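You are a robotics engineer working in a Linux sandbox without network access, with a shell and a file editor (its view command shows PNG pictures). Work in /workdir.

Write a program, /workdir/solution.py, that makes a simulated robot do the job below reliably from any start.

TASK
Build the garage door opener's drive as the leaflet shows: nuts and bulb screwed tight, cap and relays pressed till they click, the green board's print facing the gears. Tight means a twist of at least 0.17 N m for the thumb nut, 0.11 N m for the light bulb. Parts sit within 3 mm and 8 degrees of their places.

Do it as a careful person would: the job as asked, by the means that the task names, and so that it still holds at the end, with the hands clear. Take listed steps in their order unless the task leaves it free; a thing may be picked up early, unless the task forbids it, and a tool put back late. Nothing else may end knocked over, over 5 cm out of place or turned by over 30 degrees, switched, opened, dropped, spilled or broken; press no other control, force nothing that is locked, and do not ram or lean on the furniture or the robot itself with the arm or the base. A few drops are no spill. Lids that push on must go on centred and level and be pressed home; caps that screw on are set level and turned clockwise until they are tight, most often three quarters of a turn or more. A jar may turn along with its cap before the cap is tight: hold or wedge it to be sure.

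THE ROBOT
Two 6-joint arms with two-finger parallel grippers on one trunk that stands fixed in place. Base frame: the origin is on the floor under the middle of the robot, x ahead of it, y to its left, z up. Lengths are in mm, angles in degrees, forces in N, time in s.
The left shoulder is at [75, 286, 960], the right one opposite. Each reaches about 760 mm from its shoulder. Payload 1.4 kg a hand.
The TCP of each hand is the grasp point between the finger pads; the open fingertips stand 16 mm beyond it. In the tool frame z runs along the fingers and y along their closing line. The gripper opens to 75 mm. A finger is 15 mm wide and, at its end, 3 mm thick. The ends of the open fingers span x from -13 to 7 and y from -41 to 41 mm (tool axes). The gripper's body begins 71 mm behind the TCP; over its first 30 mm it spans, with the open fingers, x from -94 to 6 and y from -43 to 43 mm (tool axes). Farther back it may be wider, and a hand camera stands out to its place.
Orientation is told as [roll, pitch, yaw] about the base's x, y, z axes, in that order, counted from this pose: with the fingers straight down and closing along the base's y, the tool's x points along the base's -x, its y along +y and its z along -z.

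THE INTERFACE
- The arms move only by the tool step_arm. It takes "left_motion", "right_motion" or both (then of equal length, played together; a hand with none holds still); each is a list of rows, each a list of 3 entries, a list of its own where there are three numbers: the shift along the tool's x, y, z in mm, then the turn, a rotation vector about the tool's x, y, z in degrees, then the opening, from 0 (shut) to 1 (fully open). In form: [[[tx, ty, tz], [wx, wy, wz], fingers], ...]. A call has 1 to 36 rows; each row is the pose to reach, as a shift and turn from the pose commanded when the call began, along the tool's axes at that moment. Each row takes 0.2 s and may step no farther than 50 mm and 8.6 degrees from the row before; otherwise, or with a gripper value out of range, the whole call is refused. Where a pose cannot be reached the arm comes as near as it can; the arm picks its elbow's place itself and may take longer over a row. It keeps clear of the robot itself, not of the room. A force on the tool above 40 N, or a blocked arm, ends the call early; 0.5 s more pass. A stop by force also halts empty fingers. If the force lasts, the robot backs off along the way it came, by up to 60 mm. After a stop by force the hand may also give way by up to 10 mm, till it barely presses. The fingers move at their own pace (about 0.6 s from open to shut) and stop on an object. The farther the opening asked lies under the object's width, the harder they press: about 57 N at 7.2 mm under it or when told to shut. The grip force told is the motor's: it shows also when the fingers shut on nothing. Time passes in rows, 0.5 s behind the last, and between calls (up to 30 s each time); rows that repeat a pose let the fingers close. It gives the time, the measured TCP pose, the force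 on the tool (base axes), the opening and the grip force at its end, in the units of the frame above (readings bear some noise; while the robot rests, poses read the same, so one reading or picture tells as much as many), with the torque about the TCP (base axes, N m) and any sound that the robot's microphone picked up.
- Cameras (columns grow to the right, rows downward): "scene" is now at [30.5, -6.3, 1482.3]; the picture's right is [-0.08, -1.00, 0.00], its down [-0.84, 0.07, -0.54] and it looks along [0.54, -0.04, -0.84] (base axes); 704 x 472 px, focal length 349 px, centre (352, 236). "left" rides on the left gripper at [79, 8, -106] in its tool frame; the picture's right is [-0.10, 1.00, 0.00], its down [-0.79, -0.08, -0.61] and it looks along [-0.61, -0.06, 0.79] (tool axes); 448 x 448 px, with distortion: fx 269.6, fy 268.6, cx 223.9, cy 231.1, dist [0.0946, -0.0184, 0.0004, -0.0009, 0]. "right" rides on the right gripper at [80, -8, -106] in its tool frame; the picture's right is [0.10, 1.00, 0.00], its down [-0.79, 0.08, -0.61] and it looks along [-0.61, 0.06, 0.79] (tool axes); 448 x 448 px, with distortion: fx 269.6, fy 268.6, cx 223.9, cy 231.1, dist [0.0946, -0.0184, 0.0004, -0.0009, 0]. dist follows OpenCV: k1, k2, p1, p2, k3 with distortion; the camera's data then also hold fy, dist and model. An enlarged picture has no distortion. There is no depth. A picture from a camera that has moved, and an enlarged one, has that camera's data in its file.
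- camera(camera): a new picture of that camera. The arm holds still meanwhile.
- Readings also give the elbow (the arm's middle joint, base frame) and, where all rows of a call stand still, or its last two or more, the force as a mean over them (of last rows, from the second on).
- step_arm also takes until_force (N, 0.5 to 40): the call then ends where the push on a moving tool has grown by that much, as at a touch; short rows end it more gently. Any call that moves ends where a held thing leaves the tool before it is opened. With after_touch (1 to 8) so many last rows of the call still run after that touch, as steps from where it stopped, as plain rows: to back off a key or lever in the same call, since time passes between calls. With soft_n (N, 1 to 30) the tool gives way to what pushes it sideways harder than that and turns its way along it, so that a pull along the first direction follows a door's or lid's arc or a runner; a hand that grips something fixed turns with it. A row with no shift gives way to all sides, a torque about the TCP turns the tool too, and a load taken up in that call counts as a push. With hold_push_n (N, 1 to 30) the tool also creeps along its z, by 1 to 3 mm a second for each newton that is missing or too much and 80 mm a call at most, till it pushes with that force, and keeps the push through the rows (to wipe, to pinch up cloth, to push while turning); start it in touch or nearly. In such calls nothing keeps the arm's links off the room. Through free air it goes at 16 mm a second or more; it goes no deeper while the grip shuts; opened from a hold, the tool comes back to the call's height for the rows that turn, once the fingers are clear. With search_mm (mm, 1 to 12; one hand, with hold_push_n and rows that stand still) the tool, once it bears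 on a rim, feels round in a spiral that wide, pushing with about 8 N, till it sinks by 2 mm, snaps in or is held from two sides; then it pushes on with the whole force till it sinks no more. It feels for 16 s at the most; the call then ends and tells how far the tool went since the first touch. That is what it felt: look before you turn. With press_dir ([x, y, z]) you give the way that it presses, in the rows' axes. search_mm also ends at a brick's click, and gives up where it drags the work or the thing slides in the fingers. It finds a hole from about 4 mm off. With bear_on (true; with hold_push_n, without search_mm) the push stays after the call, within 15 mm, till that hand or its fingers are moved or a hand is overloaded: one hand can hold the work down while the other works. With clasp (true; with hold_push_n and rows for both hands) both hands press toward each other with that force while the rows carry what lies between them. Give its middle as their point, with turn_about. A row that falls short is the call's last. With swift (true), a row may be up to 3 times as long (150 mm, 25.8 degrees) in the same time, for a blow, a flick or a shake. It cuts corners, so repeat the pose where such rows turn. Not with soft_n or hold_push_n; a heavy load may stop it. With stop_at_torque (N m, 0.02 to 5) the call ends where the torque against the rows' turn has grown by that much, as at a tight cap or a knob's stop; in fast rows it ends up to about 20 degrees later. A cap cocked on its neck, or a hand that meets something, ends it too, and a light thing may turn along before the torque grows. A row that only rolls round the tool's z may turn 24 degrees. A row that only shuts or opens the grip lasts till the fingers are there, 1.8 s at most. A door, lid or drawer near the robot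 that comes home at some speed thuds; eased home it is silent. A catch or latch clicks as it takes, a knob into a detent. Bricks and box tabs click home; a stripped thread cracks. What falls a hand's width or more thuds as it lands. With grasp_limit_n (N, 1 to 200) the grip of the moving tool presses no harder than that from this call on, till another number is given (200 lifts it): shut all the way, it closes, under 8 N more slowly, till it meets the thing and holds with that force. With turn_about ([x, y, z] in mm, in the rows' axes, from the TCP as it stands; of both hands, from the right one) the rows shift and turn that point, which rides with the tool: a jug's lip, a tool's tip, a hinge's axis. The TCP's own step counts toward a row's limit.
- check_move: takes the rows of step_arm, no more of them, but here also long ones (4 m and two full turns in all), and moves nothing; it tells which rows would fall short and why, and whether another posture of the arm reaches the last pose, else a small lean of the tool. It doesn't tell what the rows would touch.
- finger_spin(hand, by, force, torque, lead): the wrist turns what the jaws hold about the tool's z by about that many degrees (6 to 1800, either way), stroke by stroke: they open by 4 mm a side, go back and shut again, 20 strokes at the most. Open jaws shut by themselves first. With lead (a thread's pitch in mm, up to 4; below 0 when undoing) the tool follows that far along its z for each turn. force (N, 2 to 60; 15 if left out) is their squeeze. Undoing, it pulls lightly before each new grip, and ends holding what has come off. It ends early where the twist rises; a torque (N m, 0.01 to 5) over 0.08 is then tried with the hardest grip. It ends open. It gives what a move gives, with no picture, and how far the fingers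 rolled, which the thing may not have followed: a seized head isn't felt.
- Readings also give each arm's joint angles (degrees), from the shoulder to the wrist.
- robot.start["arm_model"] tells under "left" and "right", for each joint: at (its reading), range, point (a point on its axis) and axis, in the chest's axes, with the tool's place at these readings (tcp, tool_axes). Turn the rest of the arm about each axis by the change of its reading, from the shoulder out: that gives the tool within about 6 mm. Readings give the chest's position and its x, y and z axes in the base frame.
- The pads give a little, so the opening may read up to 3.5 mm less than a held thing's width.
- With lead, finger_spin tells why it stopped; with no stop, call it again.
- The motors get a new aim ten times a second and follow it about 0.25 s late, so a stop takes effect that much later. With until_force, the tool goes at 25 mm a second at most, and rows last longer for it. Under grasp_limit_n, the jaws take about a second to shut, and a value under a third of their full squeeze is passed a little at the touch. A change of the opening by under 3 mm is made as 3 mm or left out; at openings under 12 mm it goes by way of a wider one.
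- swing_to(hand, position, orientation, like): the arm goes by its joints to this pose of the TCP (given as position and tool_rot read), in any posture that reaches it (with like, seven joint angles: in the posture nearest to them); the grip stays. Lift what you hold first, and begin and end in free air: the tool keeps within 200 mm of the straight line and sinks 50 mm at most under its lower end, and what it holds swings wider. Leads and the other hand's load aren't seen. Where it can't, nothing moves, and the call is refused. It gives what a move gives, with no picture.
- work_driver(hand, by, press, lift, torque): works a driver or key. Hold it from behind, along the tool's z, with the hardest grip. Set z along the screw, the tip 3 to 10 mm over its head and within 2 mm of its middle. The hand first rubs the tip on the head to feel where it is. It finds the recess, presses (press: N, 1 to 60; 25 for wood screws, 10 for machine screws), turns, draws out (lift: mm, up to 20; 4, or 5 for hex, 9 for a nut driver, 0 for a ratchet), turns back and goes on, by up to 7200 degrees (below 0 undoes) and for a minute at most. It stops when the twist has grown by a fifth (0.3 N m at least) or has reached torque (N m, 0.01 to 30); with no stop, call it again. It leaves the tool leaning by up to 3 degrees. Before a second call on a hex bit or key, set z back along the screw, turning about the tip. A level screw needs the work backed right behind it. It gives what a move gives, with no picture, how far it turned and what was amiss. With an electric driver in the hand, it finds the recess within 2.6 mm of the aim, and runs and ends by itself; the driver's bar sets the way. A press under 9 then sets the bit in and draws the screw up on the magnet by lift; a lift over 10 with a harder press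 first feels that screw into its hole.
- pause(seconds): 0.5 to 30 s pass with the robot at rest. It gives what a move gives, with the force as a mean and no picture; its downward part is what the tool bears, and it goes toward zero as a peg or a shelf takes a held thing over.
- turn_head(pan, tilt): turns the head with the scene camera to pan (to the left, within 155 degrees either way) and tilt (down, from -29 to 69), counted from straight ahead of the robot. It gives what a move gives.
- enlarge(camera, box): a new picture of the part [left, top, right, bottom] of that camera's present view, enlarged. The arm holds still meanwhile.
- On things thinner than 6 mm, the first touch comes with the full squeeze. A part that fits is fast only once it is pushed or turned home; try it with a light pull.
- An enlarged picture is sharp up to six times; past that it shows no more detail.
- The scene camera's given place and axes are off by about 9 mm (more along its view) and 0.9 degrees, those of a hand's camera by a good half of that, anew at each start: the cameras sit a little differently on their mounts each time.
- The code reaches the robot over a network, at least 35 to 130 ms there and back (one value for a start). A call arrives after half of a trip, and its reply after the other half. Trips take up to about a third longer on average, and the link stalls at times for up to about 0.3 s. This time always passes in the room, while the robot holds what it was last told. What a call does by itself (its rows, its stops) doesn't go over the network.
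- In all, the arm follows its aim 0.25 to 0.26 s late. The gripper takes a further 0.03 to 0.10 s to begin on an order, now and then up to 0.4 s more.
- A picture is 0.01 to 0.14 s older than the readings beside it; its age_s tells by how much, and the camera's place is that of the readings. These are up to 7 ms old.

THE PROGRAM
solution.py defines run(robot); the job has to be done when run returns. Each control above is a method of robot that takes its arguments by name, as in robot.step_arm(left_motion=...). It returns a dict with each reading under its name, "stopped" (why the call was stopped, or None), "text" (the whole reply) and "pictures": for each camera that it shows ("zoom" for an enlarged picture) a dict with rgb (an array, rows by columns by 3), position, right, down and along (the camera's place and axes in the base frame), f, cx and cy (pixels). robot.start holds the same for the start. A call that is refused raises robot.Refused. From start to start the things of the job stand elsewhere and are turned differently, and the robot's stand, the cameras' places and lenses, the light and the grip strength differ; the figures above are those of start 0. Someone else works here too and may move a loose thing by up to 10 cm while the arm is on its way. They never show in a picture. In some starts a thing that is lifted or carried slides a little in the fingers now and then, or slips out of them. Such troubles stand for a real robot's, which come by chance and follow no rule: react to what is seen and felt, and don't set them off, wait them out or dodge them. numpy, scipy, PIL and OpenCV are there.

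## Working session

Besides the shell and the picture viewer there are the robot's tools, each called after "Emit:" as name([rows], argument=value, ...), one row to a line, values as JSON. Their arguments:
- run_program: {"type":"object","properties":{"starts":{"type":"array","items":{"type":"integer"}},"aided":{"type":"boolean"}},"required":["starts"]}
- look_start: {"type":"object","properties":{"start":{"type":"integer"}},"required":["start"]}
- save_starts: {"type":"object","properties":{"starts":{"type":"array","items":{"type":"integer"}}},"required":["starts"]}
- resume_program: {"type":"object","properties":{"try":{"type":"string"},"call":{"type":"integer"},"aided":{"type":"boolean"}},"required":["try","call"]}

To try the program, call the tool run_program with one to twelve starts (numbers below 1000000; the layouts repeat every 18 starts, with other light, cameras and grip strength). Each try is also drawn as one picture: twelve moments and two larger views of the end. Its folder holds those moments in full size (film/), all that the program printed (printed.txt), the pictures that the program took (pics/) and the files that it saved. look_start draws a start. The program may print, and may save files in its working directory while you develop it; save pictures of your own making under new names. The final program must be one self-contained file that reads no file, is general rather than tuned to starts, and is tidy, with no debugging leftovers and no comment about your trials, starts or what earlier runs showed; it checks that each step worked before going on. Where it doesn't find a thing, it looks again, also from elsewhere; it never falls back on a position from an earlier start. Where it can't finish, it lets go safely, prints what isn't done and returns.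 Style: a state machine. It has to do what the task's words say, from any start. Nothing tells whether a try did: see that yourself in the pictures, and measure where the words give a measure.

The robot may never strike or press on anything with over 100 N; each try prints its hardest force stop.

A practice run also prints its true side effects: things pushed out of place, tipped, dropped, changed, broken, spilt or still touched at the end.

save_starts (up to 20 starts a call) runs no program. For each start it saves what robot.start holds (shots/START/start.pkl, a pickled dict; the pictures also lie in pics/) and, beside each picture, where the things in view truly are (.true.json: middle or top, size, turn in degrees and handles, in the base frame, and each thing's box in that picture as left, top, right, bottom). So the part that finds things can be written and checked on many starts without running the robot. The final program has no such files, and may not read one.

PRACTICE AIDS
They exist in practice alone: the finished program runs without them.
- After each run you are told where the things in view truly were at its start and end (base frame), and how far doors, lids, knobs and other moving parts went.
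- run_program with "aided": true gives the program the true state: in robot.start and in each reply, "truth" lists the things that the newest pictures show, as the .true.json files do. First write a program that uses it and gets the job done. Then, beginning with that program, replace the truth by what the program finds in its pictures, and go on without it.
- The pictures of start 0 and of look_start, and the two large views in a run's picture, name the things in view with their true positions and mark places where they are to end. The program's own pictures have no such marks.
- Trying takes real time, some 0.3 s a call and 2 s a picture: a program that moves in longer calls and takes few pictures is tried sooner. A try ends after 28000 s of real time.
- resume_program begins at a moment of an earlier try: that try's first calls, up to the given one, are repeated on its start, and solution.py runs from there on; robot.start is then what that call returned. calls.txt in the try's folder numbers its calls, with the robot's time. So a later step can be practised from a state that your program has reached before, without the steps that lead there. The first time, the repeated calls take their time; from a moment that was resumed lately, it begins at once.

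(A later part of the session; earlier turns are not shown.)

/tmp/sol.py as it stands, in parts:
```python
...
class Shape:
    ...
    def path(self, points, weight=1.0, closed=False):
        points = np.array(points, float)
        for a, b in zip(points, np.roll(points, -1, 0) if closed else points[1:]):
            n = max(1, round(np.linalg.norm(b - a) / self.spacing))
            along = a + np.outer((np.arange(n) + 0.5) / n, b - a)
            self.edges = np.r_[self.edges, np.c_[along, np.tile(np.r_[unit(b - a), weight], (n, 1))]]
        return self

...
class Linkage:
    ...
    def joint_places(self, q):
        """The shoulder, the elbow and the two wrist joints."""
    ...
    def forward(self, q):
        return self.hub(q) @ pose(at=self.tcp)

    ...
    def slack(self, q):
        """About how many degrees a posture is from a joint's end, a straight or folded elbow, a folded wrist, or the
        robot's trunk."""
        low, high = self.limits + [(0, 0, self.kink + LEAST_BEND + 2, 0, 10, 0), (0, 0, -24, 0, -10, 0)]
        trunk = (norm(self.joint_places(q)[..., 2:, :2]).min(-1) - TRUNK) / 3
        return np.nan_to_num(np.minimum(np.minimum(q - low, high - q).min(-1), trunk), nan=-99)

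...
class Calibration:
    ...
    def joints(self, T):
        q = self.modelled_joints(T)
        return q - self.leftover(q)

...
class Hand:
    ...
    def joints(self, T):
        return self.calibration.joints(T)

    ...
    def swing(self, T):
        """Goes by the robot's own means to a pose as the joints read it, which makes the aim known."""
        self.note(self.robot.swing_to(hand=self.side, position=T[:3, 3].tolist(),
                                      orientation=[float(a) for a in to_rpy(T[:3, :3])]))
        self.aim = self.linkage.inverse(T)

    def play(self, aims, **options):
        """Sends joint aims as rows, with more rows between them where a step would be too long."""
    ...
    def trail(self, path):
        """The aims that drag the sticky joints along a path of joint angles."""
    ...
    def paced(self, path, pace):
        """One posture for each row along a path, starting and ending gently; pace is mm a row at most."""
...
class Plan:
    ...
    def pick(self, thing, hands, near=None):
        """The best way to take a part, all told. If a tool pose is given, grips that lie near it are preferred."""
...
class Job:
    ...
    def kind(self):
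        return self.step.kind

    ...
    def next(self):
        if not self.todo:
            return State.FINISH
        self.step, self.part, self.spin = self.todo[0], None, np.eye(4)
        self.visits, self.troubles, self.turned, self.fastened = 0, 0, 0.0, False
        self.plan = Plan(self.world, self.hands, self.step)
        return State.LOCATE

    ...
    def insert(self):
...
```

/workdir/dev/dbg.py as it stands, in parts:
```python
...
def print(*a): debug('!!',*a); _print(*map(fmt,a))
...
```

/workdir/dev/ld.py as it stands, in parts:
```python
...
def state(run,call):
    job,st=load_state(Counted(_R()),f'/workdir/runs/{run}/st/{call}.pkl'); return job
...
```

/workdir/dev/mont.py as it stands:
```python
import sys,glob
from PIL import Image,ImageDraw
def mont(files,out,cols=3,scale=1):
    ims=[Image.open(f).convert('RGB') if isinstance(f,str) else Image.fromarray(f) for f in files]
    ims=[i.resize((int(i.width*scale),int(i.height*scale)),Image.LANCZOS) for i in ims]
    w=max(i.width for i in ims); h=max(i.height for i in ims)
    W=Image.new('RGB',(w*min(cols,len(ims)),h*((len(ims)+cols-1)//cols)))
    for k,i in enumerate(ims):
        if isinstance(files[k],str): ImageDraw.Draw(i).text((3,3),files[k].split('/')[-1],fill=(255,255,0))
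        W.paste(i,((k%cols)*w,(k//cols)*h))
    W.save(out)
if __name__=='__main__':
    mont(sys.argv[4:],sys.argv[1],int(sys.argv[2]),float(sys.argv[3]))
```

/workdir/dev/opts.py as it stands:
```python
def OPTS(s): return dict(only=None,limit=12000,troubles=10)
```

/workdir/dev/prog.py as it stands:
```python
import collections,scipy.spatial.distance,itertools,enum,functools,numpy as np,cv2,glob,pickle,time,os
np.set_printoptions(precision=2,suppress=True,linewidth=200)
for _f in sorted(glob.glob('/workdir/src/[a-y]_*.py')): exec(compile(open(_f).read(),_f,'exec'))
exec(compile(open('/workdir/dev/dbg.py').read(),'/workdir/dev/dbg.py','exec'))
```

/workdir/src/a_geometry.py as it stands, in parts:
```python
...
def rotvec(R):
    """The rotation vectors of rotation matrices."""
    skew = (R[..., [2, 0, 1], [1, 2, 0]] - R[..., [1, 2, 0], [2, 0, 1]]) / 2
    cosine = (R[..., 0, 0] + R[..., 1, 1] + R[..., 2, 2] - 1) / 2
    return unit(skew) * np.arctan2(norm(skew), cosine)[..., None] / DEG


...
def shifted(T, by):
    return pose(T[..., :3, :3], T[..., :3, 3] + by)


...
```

```bash
cd /workdir; cat src/h_plan.py
```

```text
# ---------------------------------------------------------------------------------------------
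# Planning: which hand takes a part how, whether it must change hands, and the ways between
# ---------------------------------------------------------------------------------------------
NEVER = 1e3
HOVER = 65.0          # over a part before it is taken
ABOVE_ENTRY = 22.0    # over the place where a part enters its seat
ROOMY = 20.0          # the clearance wanted on the way
HANDOVER_COST = 12.0


def slack_cost(slack):
    return np.where(slack < 2.5, NEVER, np.maximum(0, 16 - slack) ** 2 / 18)


def clearance_cost(clearance, least=-2.0):
    return np.where(clearance < least, NEVER, np.maximum(0, 8 - clearance) ** 2 / 8 + 20 * np.maximum(0, 1 - clearance))


def load_spheres(kind, X):
    """Small spheres on the skin of a part whose pose in the hand is X."""
    points = apply(X, kind.skin[::3])
    return np.c_[points, np.ones(len(points))]


class Grips:
    """All the ways to hold a kind of part. G holds the tool's poses in the part's frame, by family and spin.
    A family that comes at the part askew has a square one as its parent, and a move by which the part squares
    itself in the fingers."""
    SKEWS = [(0, 0), (0, -16), (0, 16), (-16, 0), (16, 0)]
    ON_GLOBE = [(0, tilt) for tilt in (0, -12, 12, -24, 24, -36, 36)]

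    def __init__(self, kind):
        families = []
        for (azimuth, width, at, cost), lean in itertools.product(kind.grips, [*range(-170, 181, 10), 35, 45]):
            globe, parent = kind is BULB and width > 40, len(families)
            for twist, tilt in self.ON_GLOBE if globe else self.SKEWS[:3 if kind.round else 5 if width > 15 else 1]:
                R = turns(2, azimuth + twist) @ turns(0, tilt) @ aim(0, lean)
                G = pose(R, at * EZ if np.isscalar(at) else at) @ pose(at=-GRIP_POINT)
                askew = bool(twist or tilt) and not globe
                spheres = hand_spheres(width + 3 + 6 * askew)
                if (kind.shape.distance(apply(G, spheres[:, :3])) - spheres[:, 3]).min() > 0.2:
                    squaring = inv(families[parent][0] if askew else G) @ G
                    families.append((G, width + 4 * askew, cost + 10 * askew + abs(tilt) / 15, lean, parent, squaring))
                elif len(families) == parent:
                    break
        G, self.width, self.cost, self.lean, self.parent, self.squaring = map(np.array, zip(*families))
        self.G, self.square = kind.spins @ G[:, None], self.parent == np.arange(len(G))

    def spheres(self):
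        """The half open hand in the part's frame, for each square family and spin: centres and radii."""
        hands = np.array([hand_spheres(width + 7, margin=22) for width in self.width[self.square]])
        return np.array([apply(G, hand[:, :3]) for G, hand in zip(self.G[self.square], hands)]), hands[:, None, :, 3]

    def takeover(self, held, width):
        """By family and spin, the cost of gripping the part beside a hand that has it already."""
        mine, (centres, radii), costs = hand_spheres(width + 3), self.spheres, np.full(self.G.shape[:2], NEVER)
        gaps = (scipy.spatial.distance.cdist(apply(held, mine[:, :3]), centres.reshape(-1, 3)) - mine[:, 3:]).min(0)
        costs[self.square] = clearance_cost((gaps.reshape(centres.shape[:3]) - radii).min(2) - 2, -1.0)
        return costs

    def takeovers(self):
        """All takeovers from one square family to another: both families, the cost, and how the second tool stands
        to the first."""
        parents = np.flatnonzero(self.square)
        costs = np.array([self.takeover(self.G[k, 0], self.width[k]) for k in parents])
        row, second, spin = some = np.nonzero(costs < NEVER)
        return parents[row], second, costs[some], inv(self.G[parents[row], 0]) @ self.G[second, spin]


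grips_of = functools.lru_cache(None)(Grips)


def pose_costs(world, hand, poses, spheres, lifts, skip=None):
    """What it costs to bring the tool down to each pose from so much higher up."""
    flat = poses.reshape(-1, 4, 4)
    cost = np.zeros(len(flat))
    for lift in {0, max(lifts)}:
        live = cost < NEVER
        cost[live] = np.maximum(cost[live], slack_cost(hand.linkage.slack(hand.joints(shifted(flat[live], lift * EZ)))))
    clearance = np.full(len(flat), 99.0)
    for lift in lifts:
        live = (cost < NEVER) & (clearance > -2)
        if live.any():
            here = world.clearance(shifted(flat[live], lift * EZ), spheres, skip, 8)
            clearance[live] = np.minimum(clearance[live], here)
    return (cost + clearance_cost(clearance)).reshape(poses.shape[:-2])


def seating(world, hand, step, G, width):
    """For tool poses in the part's frame: the cost of seating the part so, and how short it is let go. The fingers
    may come nearer to things at the end than on the way down."""
    poses, spheres = (world.seat(step) @ G).reshape(-1, 4, 4), hand_spheres(width + 6, width, margin=5)
    heights = np.array([0, 2, 4, 6, 8, 10, 12, 20, 32, step.entry + ABOVE_ENTRY])
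    shorts = heights[:1 if step.click else 5]
    reach = slack_cost(np.min([hand.linkage.slack(hand.joints(shifted(poses, h * EZ))) for h in heights[[0, -1]]], 0))
    room = np.full((len(heights), len(poses)), 99.0)
    for k in np.roll(np.arange(len(heights)), 1 - len(shorts)):
        live = (reach < NEVER) & (room[len(shorts) - 1:].min(0) > -2)
        if live.any():
            room[k, live] = world.clearance(shifted(poses[live], heights[k] * EZ), spheres, enough=8)
    room = np.minimum.accumulate(room[::-1])[::-1]
    costs = clearance_cost(room[:len(shorts)]) + 8 * np.maximum(0, 3 - room[2:len(shorts) + 2]) + 1.2 * shorts[:, None]
    lean = angle(G[..., :3, 2], -EZ)
    cost = (reach + costs.min(0)).reshape(lean.shape) + (lean / 35) ** 2 + (G[..., 2, 0] > 0.1) + 8 * (width < 5)
    return cost, shorts[costs.argmin(0)].reshape(lean.shape)


def family_costs(world, hand, step):
    """For each family of grips, the least cost of seating the part with it. A grip that would barely do is dear,
    since no grip comes out just as planned."""
    grips = grips_of(step.kind)
    costs = np.full(len(grips.G), NEVER)
    for width in set(grips.width):
        some = (grips.width == width) & (abs(grips.lean) <= 80) & grips.square
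        if some.any():
            costs[some] = seating(world, hand, step, grips.G[some], width)[0].min(1)
    return (costs + np.clip(1.5 * (costs - 15), 0, 30))[grips.parent] + grips.cost


MEETINGS = np.array([pose(aim(bearing, lean, roll), (x, y, 990)) @ pose(at=-GRIP_POINT)
                     for x, y in ((400, 0), (470, 0), (380, 90), (380, -90))
                     for bearing in range(-120, 121, 20) for lean in range(-10, 111, 20)
                     for roll in range(-100, 101, 20)])
Handover = collections.namedtuple('Handover', 'cost giving family G width')


def slack_from(hand, poses, back):
    """The least slack of an arm at each pose, and so far back from it along the tool."""
    slack = hand.linkage.slack(hand.joints(poses))
    live = slack > 3
    slack[live] = np.minimum(slack[live], hand.linkage.slack(hand.joints(poses[live] @ pose(at=-back * EZ))))
    return slack


def meetings_of(giver):
    """The poses in which a hand can offer a part, and their costs."""
    slack = slack_from(giver, MEETINGS, 50)
    return MEETINGS[slack > 6], slack_cost(slack[slack > 6])


def crossings(grips, giver, taker):
    """For each two families, the least cost of a takeover from the first to the second that both arms can make."""
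    first, second, costs, across = grips.takeovers
    least = np.full((len(grips.G),) * 2, NEVER)
    meetings, giving = meetings_of(giver)
    for meeting in np.random.default_rng(0).permutation(meetings[giving < 3])[:150]:
        some = np.flatnonzero(costs < least[first, second] - 2)
        some = some[slack_from(taker, meeting @ across[some], HOVER) > 10]
        np.minimum.at(least, (first[some], second[some]), costs[some])
    return least[grips.parent]


def plan_handover(kind, giver, taker, held, width, worth):
    """Where the giver, whose pose in the part's frame is held, offers the part, and how the taker grips it.
    The worth of each family of grips is what it costs the taker to go on with it."""
    grips, best = grips_of(kind), Handover(NEVER, *[None] * 4)
    meetings, giving = meetings_of(giver)
    options = grips.takeover(held, width) + worth[:, None]
    for family, spin in zip(*np.unravel_index(np.argsort(options, None)[:150], options.shape)):
        cost, G = options[family, spin], grips.G[family, spin]
        if cost >= best.cost:
            break
        taking = meetings @ inv(held) @ G
        upward = taking[:, 2, 2] + meetings[:, 2, 2] + 1
        costs = cost + giving + slack_cost(slack_from(taker, taking, HOVER) - 3) + upward
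        if costs.min() < best.cost:
            best = Handover(costs.min(), meetings[np.argmin(costs)], family, G, grips.width[family])
    return best


Pick = collections.namedtuple('Pick', 'cost hand family G width gap')
NO_PICK = Pick(NEVER, *[None] * 5)


class Plan:
    """What each hand can do toward one step."""

    def __init__(self, world, hands, step):
        self.world, self.hands, self.step, self.grips = world, hands, step, grips_of(step.kind)
        self.seating = {hand: family_costs(world, hand, step) for hand in hands}
        self.tries = {hand: np.zeros(len(self.grips.G)) for hand in hands}

    def other(self, hand):
        return self.hands[self.hands[0] is hand]

    def alike(self, family):
        grips = self.grips
        return (abs(grips.lean - grips.lean[family]) < 15) & (grips.width == grips.width[family])

    def count_try(self, hand, family):
        """Makes grips like this one dearer to take."""
        self.tries[hand] += self.alike(family)

    def disappoint(self, hand, family):
        """Takes in that a grip which promised to seat the part does not."""
        if self.seating[hand][family] < NEVER:
            self.seating[hand] += 25 * self.alike(self.grips.parent[family])[self.grips.parent]

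    def crossings(self):
        return {hand: crossings(self.grips, hand, self.other(hand)) for hand in self.hands}

    def worth(self):
        """By hand and family, the cost of getting the part seated, changing hands as often as need be."""
        worth = self.seating
        for _ in range(6):
            onward = {hand: (self.crossings[hand] + worth[self.other(hand)]).min(1) for hand in self.hands}
            worth = {hand: np.minimum(self.seating[hand], self.grips.cost + HANDOVER_COST + onward[hand])
                     for hand in self.hands}
        return worth

    def handover(self, giver, held, width):
        taker = self.other(giver)
        return plan_handover(self.step.kind, giver, taker, held, width, self.worth()[taker] + 7 * self.tries[taker])

    def picks(self, hand, thing, near):
        """For each family, the best way for this hand to take the part; where room is short, with the fingers
        opened less, or less far down."""
        grips, best = self.grips, {}
        for width, (room, back, cost) in itertools.product(set(grips.width), ((14, 0, 0), (8, 0, 1.5), (6, 3, 6))):
            families, gap = np.flatnonzero(grips.width == width), min(max(width + room, 16), FULLY_OPEN)
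            G = grips.G[families] @ pose(at=-back * EZ)
            poses = thing.X @ G
            costs = pose_costs(self.world, hand, poses, hand_spheres(gap), (0, 25, HOVER), thing) + cost
            costs += (angle(poses[..., :3, 2], -EZ) / 45) ** 2 + 4 * self.tries[hand][families, None]
            costs += 0 if near is None else norm(difference(poses, near)[..., 3:]) / 15
            for family, row, ways in zip(families, costs, G):
                if row.min() < best.get(family, NO_PICK).cost:
                    best[family] = Pick(row.min(), hand, family, ways[np.argmin(row)], width, gap)
        return list(best.values())

    def pick(self, thing, hands, near=None):
        """The best way to take a part, all told. If a tool pose is given, grips that lie near it are preferred."""
        options = [option for hand in hands for option in self.picks(hand, thing, near)]
        direct = [option._replace(cost=option.cost + self.seating[option.hand][option.family]) for option in options]
        best = min(direct + [NO_PICK], key=lambda option: option.cost)
        if best.cost > HANDOVER_COST + 6:
            worth = self.worth()
            for option in sorted(options, key=lambda option: option.cost + worth[option.hand][option.family])[:10]:
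                cost = option.cost + self.grips.cost[option.family] + HANDOVER_COST
                if cost < best.cost:
                    cost += self.handover(option.hand, option.G, option.width).cost
                    best = min(best, option._replace(cost=cost), key=lambda option: option.cost)
        return best


def viewpoint(world, hand, thing, earlier):
    """The cost and the tool's pose of a close look at a part's side and face, unlike the earlier views."""
    kind, middle = thing.kind, thing.middle
    outward, size = heading(middle - hand.linkage.base), max(kind.height, kind.width)
    turn, lean, far = np.array(list(itertools.product(range(-90, 91, 15), range(0, 61, 10), (0, 30, 70)))).T
    poses = pose(aim(outward + turn, lean), middle) @ pose(at=-np.outer(45 + size / 2 + far, EZ) - 42 * EX)
    eyes = (poses @ hand.mount)[:, :3, 3]
    costs = pose_costs(world, hand, poses, hand_spheres(FULLY_OPEN) + (0, 0, 0, 8), (0, 20)) + far / 25 + abs(turn) / 90
    costs += 25 * (abs(unit(eyes - middle) @ thing.X[:3, :3] @ kind.face) - 0.7) ** 2
    for view in earlier:
        costs += np.maximum(0, 40 - angle(eyes - middle, view.T[:3, 3] - middle)) / 3
    skin, others = apply(thing.X, kind.skin[::4]), world.things(thing)
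    others = [(other.shape, inv(other.X)) for other in others if other.distance(middle[None], 0)[0] < 120]
    best = np.argsort(costs)[:60]
    for k in best:
        hidden = [shape.hides(apply(back, skin), apply(back, eyes[k]), -1.0) for shape, back in others]
        costs[k] += 12 * np.any(hidden, 0).mean()
    k = best[np.argmin(costs[best])]
    return costs[k], poses[k]


def lookouts(world, hands):
    """Hands with tool poses from which their cameras overlook the trays and the chassis, from several sides."""
    lean, far = np.array(list(itertools.product(range(0, 51, 10), (190, 160, 130)))).T
    spheres = hand_spheres(FULLY_OPEN) + (0, 0, 0, ROOMY)
    for turns_tried, hand in itertools.product(((-45, 45), (0,)), hands):
        for thing, turn in itertools.product((world.trays[hand.side], world.chassis), turns_tried):
            R = aim(heading(thing.middle - hand.linkage.base) + turn, lean)
            poses = pose(R, thing.X[:3, 3]) @ pose(at=np.outer(far, (0.33, 0, -0.94)) - 50 * EX)
            costs = pose_costs(world, hand, poses, spheres, (0,)) + lean / 10 - far / 30
            if costs.min() < NEVER / 2:
                yield hand, poses[np.argmin(costs)]


def resting_place(world, hand):
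    """The tool's pose that puts the held part down on a free spot of a tray, as steadily as can be."""
    kind = hand.held.kind
    grid = [(x, y, TRAY_TOP) for x in range(-75, 76, 25) for y in range(-75, 76, 25)]
    spots = np.concatenate([apply(tray.X, grid) for tray in world.trays.values()])
    rings = [np.c_[radius * AROUND + 6 * EZ, np.zeros(8)] for radius in range(5, 66, 10)]
    room = np.cumprod([world.clearance(pose(at=spots), ring) > 5 for ring in rings], 0).sum(0)
    crowding = 3 * np.maximum(0, max(kind.width, kind.height) / 20 + 3 - room)
    crowding += abs(norm(spots - hand.linkage.base) - 480) / 30
    R = aim(*np.array(list(itertools.product(range(-90, 91, 30), range(-30, 81, 5), range(-45, 46, 15)))).T)
    X = pose(R) @ hand.held.X
    ups = np.concatenate([(rest @ kind.spins[:, :3, :3])[:, 2] for rest in kind.rests])
    unsteady = np.arccos(np.minimum((X[:, 2, :3] @ ups.T).max(1), 1)) / DEG / 2 + 2 * (R[:, 2, 2] - X[:, 2, 2])
    foot = np.c_[apply(X, kind.middle[None])[:, 0, :2], apply(X, kind.skin)[..., 2].min(1)]
    best = np.argsort(crowding)[:4]
    poses = pose(R, spots[best, None] - foot)
    costs = pose_costs(world, hand, poses, hand_spheres(hand.gap + 10), (1, HOVER)) + unsteady + crowding[best, None]
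    if costs.min() >= NEVER:
        raise Trouble('there is no place to put the part down')
    return poses.reshape(-1, 4, 4)[np.argmin(costs)]


Stroke = collections.namedtuple('Stroke', 'cost hand G width gap angles')


def plan_stroke(world, hands, step):
    """The hand and grip with which a part can be turned farthest, and the part's angles through a stroke. Where
    room is short, the fingers open less and come nearer to things."""
    grips, best = grips_of(step.kind), Stroke(NEVER, *[None] * 5)
    width, pitch = grips.width[0], 360 / len(step.kind.spins)
    families = np.flatnonzero(grips.square & (grips.width == width) & (grips.cost < 2) & (abs(grips.lean) <= 60))
    poses = shifted(world.seat(step), EZ) @ grips.G[families]
    for hand, (room, most, extra) in itertools.product(hands, ((10, 4, 0), (8, 6, 2.5), (6, 12, 5), (6, 50, 8))):
        free = pose_costs(world, hand, poses, hand_spheres(width + room + 1), (0, step.rest + ABOVE_ENTRY)) < most
        for family, row in zip(families, free):
            for first in np.flatnonzero(row & ~np.roll(row, 1)):
                count = min(np.argmin(np.roll(row, -first)), 10)
                cost = grips.cost[family] + abs(grips.lean[family]) / 12 + extra - count + 4 * (count < 4)
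                if count > 2 and cost < best.cost:
                    angles = pitch * (first + np.linspace(count - 1, 0, 2 * count))
                    best = Stroke(cost, hand, grips.G[family, 0], width, width + room, angles)
    if best.cost >= NEVER:
        raise Trouble('no hand can turn the part')
    return best


def plan_push(world, hands, part):
    """The hand and the tool's pose that have the shut fingers' tips on top of a part."""
    R = aim(*np.array(list(itertools.product(range(-90, 91, 15), range(0, 41, 5)))).T)
    poses = pose(R, part.middle + part.kind.middle) @ pose(at=-FINGERTIP)
    spheres = hand_spheres(0, margin=10)
    costs = [pose_costs(world, hand, poses, spheres, (0, ABOVE_ENTRY), part) for hand in hands] + 20 * R[:, 2, 2]
    side, best = np.unravel_index(np.argmin(costs), costs.shape)
    if costs[side, best] > NEVER / 2:
        raise Trouble('no hand can press the part')
    return hands[side], poses[best]


def route(world, hand, T, bystander):
    """Postures that take the hand, and what it holds, up, across and down to a pose, clear of everything."""
    spheres = np.r_[hand.spheres(), load_spheres(hand.held.kind, hand.held.X)] if hand.held else hand.spheres()
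    theirs = bystander.spheres()

    def room(path):
        poses = hand.calibration.tool(path)
        points = apply(poses, spheres[:, :3]).reshape(-1, 3)
        gaps = (scipy.spatial.distance.cdist(points, apply(bystander.tool, theirs[:, :3])) - theirs[:, 3]).min(1)
        gaps -= np.tile(spheres[:, 3], len(poses))
        return min(world.clearance(poses, spheres, enough=ROOMY).min(), gaps.min(), ROOMY)

    def climbs(end):
        """Ways up from one end, leaning out where the arm is short. One is roomy if it is no tighter than that end."""
        inward, foot = unit((hand.linkage.base - end[:3, 3]) * (1, 1, 0)), hand.joints(end[None])
        yield 0, ROOMY, foot
        for rise in (20, 45, 90, 150):
            top = shifted(end, np.clip(world.table + 120 + rise - end[2, 3], rise / 5, rise) * EZ)
            tops = np.array([nudged(top, k * np.r_[7 * inward, 2.5 * cross(EZ, inward)]) for k in range(18)])
            path = hand.line(tops[np.argmax(hand.linkage.slack(hand.joints(tops)) > 0)], end)
            if hand.linkage.slack(path[-1]) > 0 and np.isfinite(path).all():
                yield rise, ROOMY if room(path) > room(foot) - 2 else room(path), np.r_[foot, path]

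    if not np.isfinite(hand.joints(T)).all():
        raise Trouble(f'the {hand.side} arm cannot reach that far')
    best, best_room = None, 4.0
    for up, down in sorted(itertools.product(climbs(hand.tool), climbs(T)), key=lambda ways: ways[0][0] + ways[1][0]):
        if min(up[1], down[1]) > best_room:
            across = np.linspace(up[2][-1], down[2][-1], 60)
            least = min(up[1], down[1], room(across))
            if least > best_room:
                best, best_room = np.r_[up[2], across, down[2][::-1]], least
    if best is None:
        raise Trouble(f'the {hand.side} hand finds no free way')
    return best
```

```bash
cd /workdir/runs; cat ../dev/lc.sh; ../dev/lc.sh 023_start60 830 860 | cut -c1-260; cat ../dev/ld.py; sed -n 840,850p 023_start60/calls.txt | cut -c1-400
```

```text
#!/bin/bash
# lc.sh run fromcall tocall : compact log excerpt by call number
grep -vE 'TEXT stops so far: [0-9]*(, the hardest at [0-9]+ N)?$' /workdir/runs/$1/log.txt | awk -v a=$2 -v b=$3 '/^[A-Z_]+ .*call=/{split($(NF-1),x,"=");c=x[2]+0} c>=a&&c<=b' | sed -E 's/ cpu=.*//; s/^([A-Z_]+) .* t=[0-9]+ call=/\1@/; s/ entry [0-9.]+//; s/(bearings . [0-9.]+ [0-9]+) \[([^ ]+ [^ ]+ [^ ]+).*/\1 [\2]/; s/ \[0.00 0.00 0.00\]//; s/^ +//; s/^(stroke [0-9.]+ \[[^]]*\]).*/\1/; s/TEXT stops so far[^\/]*\/ //; s/; the commanded pose.*//' | cut -c1-130 | awk '/^[A-Z_]+@/{printf "\n%s ",$0;next}{printf "| %s ",$0}'; echo

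RELEASE@830 
VERIFY@833 | #164 bearings l 0.66 468 [-1.0 -1.7 -1.4] | #165 sight l 0.66 159 [-0.31 0.00 0.23] turn 2.10 | mark 0.65 1.00 | verify 0.66 [1.1 0.8 0.0] [0.2 -0.0 2.1] 
NEXT@836 
LOCATE@836 | chassis 0.75 666.80 [-0.18 0.12 -0.00 -0.00 -0.00 0.08] 
STUDY@840 | #166 sight r 0.70 204 [-0.9 -0.0 2.2] turn 0.30 | label [0.3 0.6 0.7 1.1] [0.27 0.79] | mark 0.63 -0.80 
APPROACH@843 | lag r [0.1 -0.4 0.6 -9.7 -0.4 0.2] | !! first relay: the right arm has fallen short 
RECOVER@846 
LOCATE@846 | chassis 0.75 666.80 [-0.18 0.13 -0.00 -0.00 -0.00 0.08] 
STUDY@850 | #167 sight r 0.70 204 [-0.02 -0.04 0.15] turn 179.90 | label [0.38 0.49 0.67 0.97] [0.34 0.63] | mark 0.62 -0.80 
APPROACH@853 | lag r [-0.0 -0.3 0.3 -9.6 -0.5 0.0] | !! first relay: the right arm has fallen short 
RECOVER@856 
LOCATE@856 | chassis 0.75 666.80 [-0.18 0.12 -0.00 -0.00 -0.00 0.08] 
STUDY@860 | #168 sight r 0.70 204 [-0.12 0.26 0.19] turn 180.00 | label [0.42 0.46 0.75 0.77] [0.42 0.68] | mark 0.62 -0.80 
import os,sys
os.makedirs('/tmp/w',exist_ok=True); sys.path.insert(0,'/workdir/dev'); os.chdir('/tmp/w')
from prog import *
from mont import mont
class _R:
    start=None; Refused=RuntimeError
def state(run,call):
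    job,st=load_state(Counted(_R()),f'/workdir/runs/{run}/st/{call}.pkl'); return job
def dbgp(run,n): return pickle.load(open(f'/workdir/runs/{run}/dbg/{n:03d}.pkl','rb'))
import builtins,json
from PIL import Image
def pic_of(run,n,steady=False):
    r=f'/workdir/runs/{run}'; d=dbgp(run,n); calls=[int(l.split()[0]) for l in open(r+'/calls.txt') if 'enlarge' in l]; P=sorted(glob.glob(r+'/pics/*_zoom.png'),key=lambda p:int(os.path.basename(p).split('_')[0]))
    f=dict(zip(calls[::-1],P[::-1]))[d['pic']]; p=json.load(open(f[:-4]+'.json')); p['rgb']=np.array(Image.open(f).convert('RGB')); v=View(p,steady); v.T=d['T']; return d,v
def crop(v,P,mm,size=350,gamma=1.0,items=()):
    uv=v.project(P[None])[0]; r=mm*v.scale(P); k=size/(2*r)
    M=np.array([[k,0,-(uv[0]-r)*k],[0,k,-(uv[1]-r)*k]]); im=np.uint8(255*(cv2.warpAffine(v.rgb,M,(size,size),flags=cv2.INTER_CUBIC)/255)**gamma)
    for sh,X in items:
        for u in seen_edges(sh,X,v,most=5000)[1]: cv2.circle(im,tuple(np.rint((M@np.r_[u,1])*8).astype(int)),6,(255,0,255),-1,cv2.LINE_AA,3)
    return im
def sheet(ims,cols,f='/tmp/m.png'):
    ims=list(ims)+[0*ims[0]]*(-len(ims)%cols); cv2.imwrite(f,np.vstack([np.hstack(ims[i:i+cols]) for i in range(0,len(ims),cols)])[...,::-1])
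def label(im,t): cv2.putText(im,t,(3,14),0,.45,(255,255,0),1); return im
print=builtins.print
RUNS={0: '014_start18', 1: '014_start19', 2: '014_start20', 3: '017_start21', 4: '017_start22', 5: '017_start23', 6: '014_start24', 7: '017_start25', 8: '017_start26', 9: '014_start27', 10: '014_start28', 11: '017_start29', 12: '014_start30', 13: '017_start31', 14: '017_start32', 15: '014_start33', 16: '017_start34', 17: '017_start35'}
def states(run): return sorted(int(os.path.basename(f)[:-4]) for f in glob.glob(f'/workdir/runs/{run}/st/*.pkl'))
840 1496.7 s enlarge
841 1509.7 s step_arm
842 1513.6 s step_arm
843 1513.8 s enlarge
844 1516.0 s step_arm
845 1519.5 s step_arm
846 1520.4 s swing_to
847 1524.3 s step_arm
848 1524.4 s enlarge
849 1524.6 s enlarge
850 1524.8 s enlarge
```

```bash
cd /workdir/dev; export OMP_NUM_THREADS=1; cat dbg.py | head -120; cat > /tmp/a.py <<'E'
from ld import *
job=state('023_start60',836)
job.next()
w=job.world
for t in w.loose: print(t.kind.name,t.middle, t.X[:3,2])
part=[t for t in w.loose if t.kind is job.kind]
for p in part:
    pk=job.plan.pick(p,job.hands)
    h=pk.hand
    for lift in (0,32,65):
        T=shifted(p.X@pk.G,lift*EZ)
        q=h.joints(T); print(p.middle,h.side,pk.cost,q,h.linkage.slack(q),h.linkage.joint_places(q)[1:].round(), T[:3,3], T[:3,2],T[:3,0])
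print(h.linkage.limits, h.linkage.base, h.linkage.kink)
E
PYTHONPATH=$PYTHONPATH:. python /tmp/a.py; grep -n "fallen short" -B6 ../runs/023_start60/log.txt | head -30 | cut -c1-400
```

```text
# debugging hooks (development only)
_log=open('log.txt','a',buffering=1); _n=[0]; _print=print; _job=[None]
def fmt(x):
    if isinstance(x,np.ndarray): return '['+' '.join(f'{a:.1f}' if abs(x).max()>1.001 else f'{a:.2f}' for a in x.ravel())+']'
    return f'{x:.2f}' if isinstance(x,(float,np.floating)) else str(x)
def debug(*a): _log.write('   '+' '.join(map(fmt,a))+'\n')
def print(*a): debug('!!',*a); _print(*map(fmt,a))
T0=time.time(); LIMIT=[1800]
class Late(Exception): pass
def debug_state(job,state):
    if time.time()-T0>LIMIT[0]: raise Late()
    _job[0]=job; _log.write(f"{state.name} {job.step.name if job.step else ''} t={max(h.reply['clock'] for h in job.hands):.0f} call={getattr(job.world.robot,'n',0)} cpu={time.process_time():.0f}\n")
    if state.name in('NEXT','INSPECT','CARRY','SCREW'): save_state(job,state)
def overlay(view,shape,X,others=()):
    im=view.rgb.copy(); _,uv,n,w=seen_edges(shape,X,view,others,most=3000)
    for u in uv: cv2.circle(im,tuple(np.rint(u*8).astype(int)),5,(255,0,255),-1,cv2.LINE_AA,3)
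    return im
def snap(tag,view,im,data):
    _n[0]+=1; os.makedirs('dbg',exist_ok=True); cv2.putText(im,f'{_n[0]} {tag}',(3,14),0,.5,(0,255,255),1,cv2.LINE_AA)
    cv2.imwrite(f'dbg/{_n[0]:03d}.jpg',im[...,::-1]); pickle.dump(dict(tag=tag,pic=getattr(_job[0].world.robot,'npic',0),T=view.T,**data),open(f'dbg/{_n[0]:03d}.pkl','wb')); return _n[0]
def debug_sight(hand,kind,view,match,X):
    n=snap(f'{kind.name} {match.score:.2f}',view,overlay(view,kind.shape,match.X,hand.in_the_way()),dict(kind=kind.name,X=match.X,X0=X,tool=hand.tool,gap=hand.gap,score=match.score,held=hand.held is not None))
    debug(f'#{n} sight',hand.side[0],match.score,int(match.count),apply(match.X,kind.middle)-apply(X,kind.middle),'turn',round(float(angle(match.X[:3,2],X[:3,2])),1))
def debug_bearings(hand,view,match,d):
    n=snap(f'chassis {match.score:.2f}',view,overlay(view,CHASSIS,match.X,hand.in_the_way()),dict(X=match.X,q=hand.q,tool=hand.tool,gap=hand.gap))
    debug(f'#{n} bearings',hand.side[0],match.score,int(match.count),d)
def debug_watch(hand,kind,view,match,X,others):
    n=snap(f'watch {match.score:.2f}',view,overlay(view,kind.shape,match.X,others),dict(kind=kind.name,X=match.X,X0=X,tool=hand.tool,gap=hand.gap))
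    debug(f'#{n} watch',hand.side[0],match.score,int(match.count),difference(match.X,X))
class Counted:
    def __init__(s,robot,n=0): s.r=robot; s.n=n; s.npic=0; s.start=robot.start; s.Refused=robot.Refused
    def __getattr__(s,k):
        f=getattr(s.r,k)
        def g(**a):
            s.n+=1; r=f(**a)
            if k in('enlarge','camera'): s.npic=s.n
            extra=[l for l in r['text'].splitlines() if not l.startswith(('clock','left','right','chest','head pan'))] if k in('step_arm','swing_to','finger_spin','pause') else []
            extra=[l for l in extra if not l.startswith('stops so far')]
            if extra: debug('TEXT',' / '.join(extra)[:300])
            return r
        return g
class _P(pickle.Pickler):
    def persistent_id(s,o):
        if isinstance(o,Counted): return 'robot'
        if isinstance(o,Kind): return ('k',KINDS.index(o))
        if isinstance(o,Step): return ('s',STEPS.index(o))
        if isinstance(o,Plan): return 'plan'
        if isinstance(o,Shape):
            for i,k in enumerate(KINDS):
                if k.shape is o: return ('h',i)
            if o is CHASSIS: return 'chassis'
def save_state(job,state):
    os.makedirs('st',exist_ok=True)
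    cam=job.world.camera; cam.fields={}; cam.soft=None
    with open(f'st/{job.world.robot.n}.pkl','wb') as f: _P(f).dump(({k:v for k,v in job.__dict__.items() if not callable(v)},state.name))
def load_state(robot,path):
    class U(pickle.Unpickler):
        def persistent_load(s,p):
            if p=='robot': return robot
            if p=='plan': return None
            if p=='chassis': return CHASSIS
            return {'k':lambda i:KINDS[i],'s':lambda i:STEPS[i],'h':lambda i:KINDS[i].shape}[p[0]](p[1])
    d,state=U(open(path,'rb')).load(); job=Job.__new__(Job); job.__dict__.update(d); robot.n=int(os.path.basename(path)[:-4])
    job.__dict__.setdefault('turned',0.0); job.__dict__.setdefault('visits',0); job.__dict__.setdefault('family',0)
    for v in job.world.views: v.wood=job.world.wood
    for h in job.hands:
        e=h.calibration.errors
        if len(e)==15: h.calibration.errors=np.r_[e[:9],0,0,e[9:]]
    if job.step: job.plan=Plan(job.world,job.hands,job.step)
    return job,State[state]
def debug_found(kind,found):
    m=max([f[0] for f in found],default=0)
    if m<.85 or getattr(_job[0],'step',None): debug('found',kind.name,np.array([f[0] for f in found]+[0]),*([max(found,key=lambda f:f[0])[1][:3,3]] if found else []))
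def debug_follow(hand,q):
    if abs(hand.q-q).max()>1: debug('lag',hand.side[0],hand.q-q)
def dev_run(robot,only=None,resume=None,skip=True,limit=1800,troubles=2,ghosts=False):
    "runs the job; a failed step is skipped so that later ones get tried"
    global print
    LIMIT[0]=limit; Job.TROUBLES_PER_STEP=troubles; R=Counted(robot); out=[]; print=lambda *a:(debug('!!',*a),out.append(' '.join(map(fmt,a))))
    if resume: job,state=load_state(R,resume)
    else: job,state=Job(R),State.SURVEY
    _job[0]=job; nxt=job.next; failed=[]
    def next_():
        while only and job.todo and not only(job.todo[0]):
            st=job.todo.pop(0); job.skipped=getattr(job,'skipped',[])+[st]
        r=nxt()
        if ghosts and r is State.LOCATE: ghost(job)
        return r
    job.next=next_; job.missing=lambda:collections.Counter(s.kind for s in job.todo+getattr(job,'skipped',[]))-collections.Counter(t.kind for t in job.world.loose)
    try:
        while True:
            job.run(state)
            if not(skip and job.todo and job.step): break
            failed.append(job.todo.pop(0).name); state=State.NEXT
            if STEPS.index(job.step)<8: job.todo=[s for s in job.todo if STEPS.index(s)>11]
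    except Late: debug('LATE'); _print('late at',job.step.name)
    except Exception:
        import traceback; debug(traceback.format_exc()); _print(traceback.format_exc()[-500:])
    _print('failed:',failed,'troubles:',len([o for o in out if ': ' in o and 'not done' not in o]))
def debug_search(world,view,kind):
    im=view.rgb.copy(); im[view.free==0]//=3
    for t in world.loose:
        if t.kind is kind:
            for u in seen_edges(t.shape,t.X,view,most=3000)[1]: cv2.circle(im,tuple(np.rint(u*8).astype(int)),5,(255,0,255),-1,cv2.LINE_AA,3)
    n=snap(f'search {kind.name}',view,im,dict(kind=kind.name,wood=view.wood)); debug(f'#{n} search',view.wood,world.wood,[t.middle.round() for t in world.loose if t.kind is kind])

def ghost(job):
    "how well an empty seat passes for a full one"
    g=Thing(job.kind.shape,job.world.seat(job.step),job.kind); views=[]
    try:
        for k in range(2):
            hand=job.view_closely(g,views); hand.take_bearings(job.world,6.0)
            view,m=job.sight(hand,g,4,3); views.append(view)
            debug('GHOST',job.kind.name,m.score,int(m.count),np.array(job.misplaced(job.on_axis(view,m.X))))
    except Trouble as e: debug('GHOST',e)
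relay [ 435.71 -249.19  730.73] [-0.75  0.67 -0.  ]
relay [ 579.13 -430.    723.72] [1.   0.09 0.  ]
bulb [ 754.34 -343.27  730.23] [-0.06 -0.98  0.19]
[ 435.71 -249.19  730.73] right 12.607617667113987 [-34.93  31.99 138.09  -8.35  50.29 105.52] 12.48251454849273 [[ 191. -209. 1184.]
 [ 275. -151.  953.]
 [ 294. -137.  883.]] [ 424.28 -238.97  740.23] [ 0.48 -0.43 -0.77] [ 0.57 -0.51  0.64]
[ 435.71 -249.19  730.73] right 12.607617667113987 [-34.83  24.64 137.93  -0.91  50.3  105.63] 12.36526242918518 [[ 167. -226. 1200.]
 [ 274. -151.  984.]
 [ 293. -138.  914.]] [ 424.28 -238.97  772.23] [ 0.48 -0.43 -0.77] [ 0.57 -0.51  0.64]
[ 435.71 -249.19  730.73] right 12.607617667113987 [-34.74  17.72 136.67   7.19  50.32 105.76] 12.244911517422665 [[ 143. -243. 1212.]
 [ 274. -152. 1017.]
 [ 294. -138.  946.]] [ 424.28 -238.97  805.23] [ 0.48 -0.43 -0.77] [ 0.57 -0.51  0.64]
[ 579.13 -430.    723.72] right 19.113746770305422 [14.91 58.64 64.11 40.16 91.35 18.77] 29.338570879597555 [[ 298. -363. 1097.]
 [ 528. -425. 1015.]
 [ 549. -430.  945.]] [ 564.14 -431.42  732.49] [ 0.17  0.02 -0.98] [-0.98 -0.09 -0.17]
[ 579.13 -430.    723.72] right 19.113746770305422 [14.9  56.02 61.59 45.31 91.35 18.75] 26.816561849929762 [[ 291. -361. 1108.]
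 [ 528. -424. 1047.]
 [ 549. -430.  977.]] [ 564.14 -431.42  764.49] [ 0.17  0.02 -0.98] [-0.98 -0.09 -0.17]
[ 579.13 -430.    723.72] right 19.113746770305422 [14.88 54.12 57.53 51.27 91.35 18.73] 22.75589712775129 [[ 286. -360. 1115.]
 [ 528. -424. 1080.]
 [ 549. -430. 1010.]] [ 564.14 -431.42  797.49] [ 0.17  0.02 -0.98] [-0.98 -0.09 -0.17]
[[-173.  -88.    2.  -88.    2. -118.]
 [ 148.  118.  175.   88.  178.  118.]] [  60.32 -300.08  960.1 ] 13.770710209451323
554-STUDY first relay t=1496 call=840 cpu=162
555-   #166 sight r 0.70 204 [-0.9 -0.0 2.2] turn 0.30
556-   label [0.3 0.6 0.7 1.1] [0.27 0.79]
557-   mark 0.63 -0.80
558-APPROACH first relay t=1514 call=843 cpu=162
559-   lag r [0.1 -0.4 0.6 -9.7 -0.4 0.2]
560:   !! first relay: the right arm has fallen short
--
564-STUDY first relay t=1524 call=850 cpu=165
565-   #167 sight r 0.70 204 [-0.02 -0.04 0.15] turn 179.90
566-   label [0.38 0.49 0.67 0.97] [0.34 0.63]
567-   mark 0.62 -0.80
568-APPROACH first relay t=1531 call=853 cpu=166
569-   lag r [-0.0 -0.3 0.3 -9.6 -0.5 0.0]
570:   !! first relay: the right arm has fallen short
--
574-STUDY first relay t=1542 call=860 cpu=168
575-   #168 sight r 0.70 204 [-0.12 0.26 0.19] turn 180.00
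576-   label [0.42 0.46 0.75 0.77] [0.42 0.68]
577-   mark 0.62 -0.80
578-APPROACH first relay t=1549 call=863 cpu=168
579-   lag r [0.2 -0.1 0.1 -9.7 -0.2 0.4]
580:   !! first relay: the right arm has fallen short
--
584-STUDY first relay t=1559 call=870 cpu=171
585-   #169 sight r 0.71 204 [-0.05 -0.15 -0.24] turn 180.00
586-   label [0.37 0.55 0.79 0.83] [0.45 0.84]
587-   mark 0.62 -0.80
588-APPROACH first relay t=1566 call=873 cpu=171
589-   lag r [0.2 -0.4 0.6 -9.5 -0.4 0.1]
```

```bash
cd /workdir/runs/023_start60; ls . film | head -40; tail -3 calls.txt; cat printed.txt | tail -30; cat ../../dev/stub.py; grep -h "lag" ../02[123]*/log.txt | awk '{m=0; for(i=3;i<=NF;i++){x=$i; gsub(/[\[\]]/,"",x); if(x<0)x=-x; if(x+0>m)m=x+0}; if(m>3.5) print}' | head -40
```

```text
.:
calls.txt
dbg
film
film.png
log.txt
pics
printed.txt
solution.py
st

film:
00_0s.png
01_47s.png
02_97s.png
03_207s.png
04_326s.png
05_505s.png
06_701s.png
07_869s.png
08_1075s.png
09_1473s.png
10_1816s.png
11_2203s.png
1223 2197.3 s enlarge
1224 2197.5 s enlarge
1225 2202.5 s step_arm
failed: ['first relay', 'second relay'] troubles: 22
import sys,os,glob
sys.path.insert(0,'/workdir/dev')
from prog import *
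def run(robot):
    s=int(os.getcwd().split('start')[-1].split('_')[0]); resume=None; only=None
    if robot.start['clock']>1:
        for d in sorted(glob.glob(f'/workdir/runs/*_start{s}')):
            if not os.path.exists(d+'/calls.txt'): continue
            for l in open(d+'/calls.txt'):
                w=l.split()
                if len(w)>2 and w[0].isdigit() and abs(float(w[1])-robot.start['clock'])<.06 and os.path.exists(f'{d}/st/{w[0]}.pkl') and not resume: resume=f'{d}/st/{w[0]}.pkl'
        print('resume',resume); assert resume
    exec(open('/workdir/dev/opts.py').read(),globals())
    dev_run(robot,resume=resume,**OPTS(s))
   lag r [0.3 -0.1 0.3 3.8 -0.5 0.0]
   lag r [0.1 -0.4 0.6 -9.7 -0.4 0.2]
   lag r [-0.0 -0.3 0.3 -9.6 -0.5 0.0]
   lag r [0.2 -0.1 0.1 -9.7 -0.2 0.4]
   lag r [0.2 -0.4 0.6 -9.5 -0.4 0.1]
   lag r [0.1 -0.2 0.4 -9.7 -0.3 0.2]
   lag r [0.1 0.1 -0.2 -9.6 -0.5 0.1]
   lag r [0.2 -0.1 0.2 -9.7 -0.3 0.3]
   lag r [0.1 -0.2 0.3 -9.6 -0.2 0.3]
   lag r [0.1 -0.3 0.4 -9.5 -0.3 0.1]
   lag r [0.1 0.1 -0.2 -9.6 -0.2 0.1]
   lag r [0.2 -0.1 0.2 -9.7 -0.2 0.1]
   lag r [0.1 -0.2 0.1 -9.6 -0.3 0.2]
   lag r [0.1 -0.4 0.6 -9.7 -0.5 0.2]
   lag r [0.1 -0.2 0.3 -9.5 -0.4 0.2]
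   lag r [0.1 -0.2 0.3 -9.6 -0.4 0.2]
   lag r [0.1 0.0 -0.0 -9.6 -0.4 0.3]
   lag r [0.1 0.1 -0.1 -9.6 -0.4 0.3]
   lag r [0.1 -0.3 0.5 -9.6 -0.3 0.3]
   lag r [0.1 -0.2 0.3 -9.5 -0.3 0.3]
   lag r [0.1 -0.6 1.1 -9.6 -0.3 0.1]
   lag r [0.1 0.1 -0.3 -9.6 -0.4 0.2]
   lag r [0.1 -0.5 0.8 -9.6 -0.3 0.2]
```

```bash
cd /workdir; cat > solution.py <<'E'
import sys
sys.path.insert(0,'/workdir/dev')
from prog import *
import builtins
def run(robot):
    f=open('chk.txt','w')
    h=Hand(robot,'right'); h.swing(h.home)
    def chk(q):
        aims=np.linspace(h.aim,q,8)[1:]
        rel=inv(h.linkage.forward(h.aim))@h.linkage.forward(aims)
        rows=[[T[:3,3].tolist(),rotvec(T).tolist(),1.0] for T in rel]
        try: r=robot.check_move(right_motion=rows)['text']
        except robot.Refused as e: r='REF '+str(e)
        f.write(f'{np.round(q,1).tolist()} {float(h.linkage.slack(q)):.1f} | '+r.replace('\n',' / ')+'\n'); f.flush()
    q0=np.array([-34.74,17.72,136.67,7.19,50.32,105.76])
    chk(q0)
    for j in range(6):
        for d in (-20,-10,10,20):
            chk(q0+d*np.eye(6)[j])
    q=q0+[40,0,0,0,0,0]; q[1]=5
    for qq in (q,q+[0,0,0,15,0,0],q+[0,0,0,-15,0,0],q+[-20,0,0,0,0,0],q+[-40,0,0,0,0,0]):
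        try: h.play(h.trail(h.paced(np.linspace(h.q,qq,20),38)))
        except Exception as e: f.write(str(e))
        f.write(f'GO {qq} {h.q-qq}\n'+h.reply['text']+'\n')
E
```

```text
(no output)
```

Emit:
run_program(starts=[60])

```text
start 60: the program ran to its end; ended at 18 s after 31 calls; force stops 0; side effects: none; picture: runs/024_start60/film.png
truly, at the start (base frame, mm): opener chassis middle [542.0, -19.0, 788.0], turned -84.0 degrees; flanged bushing middle [438.0, 165.0, 760.0], turned -94.0 degrees; flanged bushing middle [482.0, 326.0, 760.0], turned -48.0 degrees; drive shaft middle [614.0, 337.0, 804.0], turned -90.0 degrees; drive gear middle [530.0, 199.0, 766.0], turned -90.0 degrees; limit gear middle [417.0, 360.0, 763.0], turned 108.0 degrees; long spacer middle [614.0, 265.0, 787.0], turned -90.0 degrees; long spacer middle [614.0, 193.0, 787.0], turned -90.0 degrees; bearing plate middle [530.0, 305.0, 763.0], turned -90.0 degrees; chain sprocket middle [429.0, -401.0, 760.0], turned -168.0 degrees; start capacitor middle [710.0, -259.0, 757.0], turned -85.0 degrees; logic board middle [616.0, -296.0, 780.0], turned -85.0 degrees; thumb nut middle [432.0, -190.0, 750.0], turned 74.0 degrees; thumb nut middle [544.0, -234.0, 759.0], turned 56.0 degrees; shaft cap middle [487.0, -228.0, 759.0], turned -74.0 degrees; motor relay middle [427.0, -252.0, 762.0], turned 148.0 degrees
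truly, at the end (base frame, mm): opener chassis middle [542.0, -19.0, 788.0], turned -84.0 degrees; flanged bushing middle [438.0, 165.0, 760.0], turned -94.0 degrees; flanged bushing middle [482.0, 326.0, 760.0], turned -48.0 degrees; drive shaft middle [614.0, 337.0, 804.0], turned -90.0 degrees; drive gear middle [530.0, 199.0, 766.0], turned -90.0 degrees; limit gear middle [417.0, 360.0, 763.0], turned 108.0 degrees; long spacer middle [614.0, 265.0, 787.0], turned -90.0 degrees; long spacer middle [614.0, 193.0, 787.0], turned -90.0 degrees; bearing plate middle [530.0, 305.0, 763.0], turned -90.0 degrees; chain sprocket middle [429.0, -401.0, 760.0], turned -168.0 degrees; start capacitor middle [710.0, -259.0, 757.0], turned -85.0 degrees; logic board middle [616.0, -296.0, 780.0], turned -85.0 degrees; thumb nut middle [432.0, -190.0, 750.0], turned 74.0 degrees; thumb nut middle [544.0, -234.0, 759.0], turned 56.0 degrees; shaft cap middle [487.0, -228.0, 759.0], turned -74.0 degrees; motor relay middle [427.0, -252.0, 762.0], turned 148.0 degrees
```

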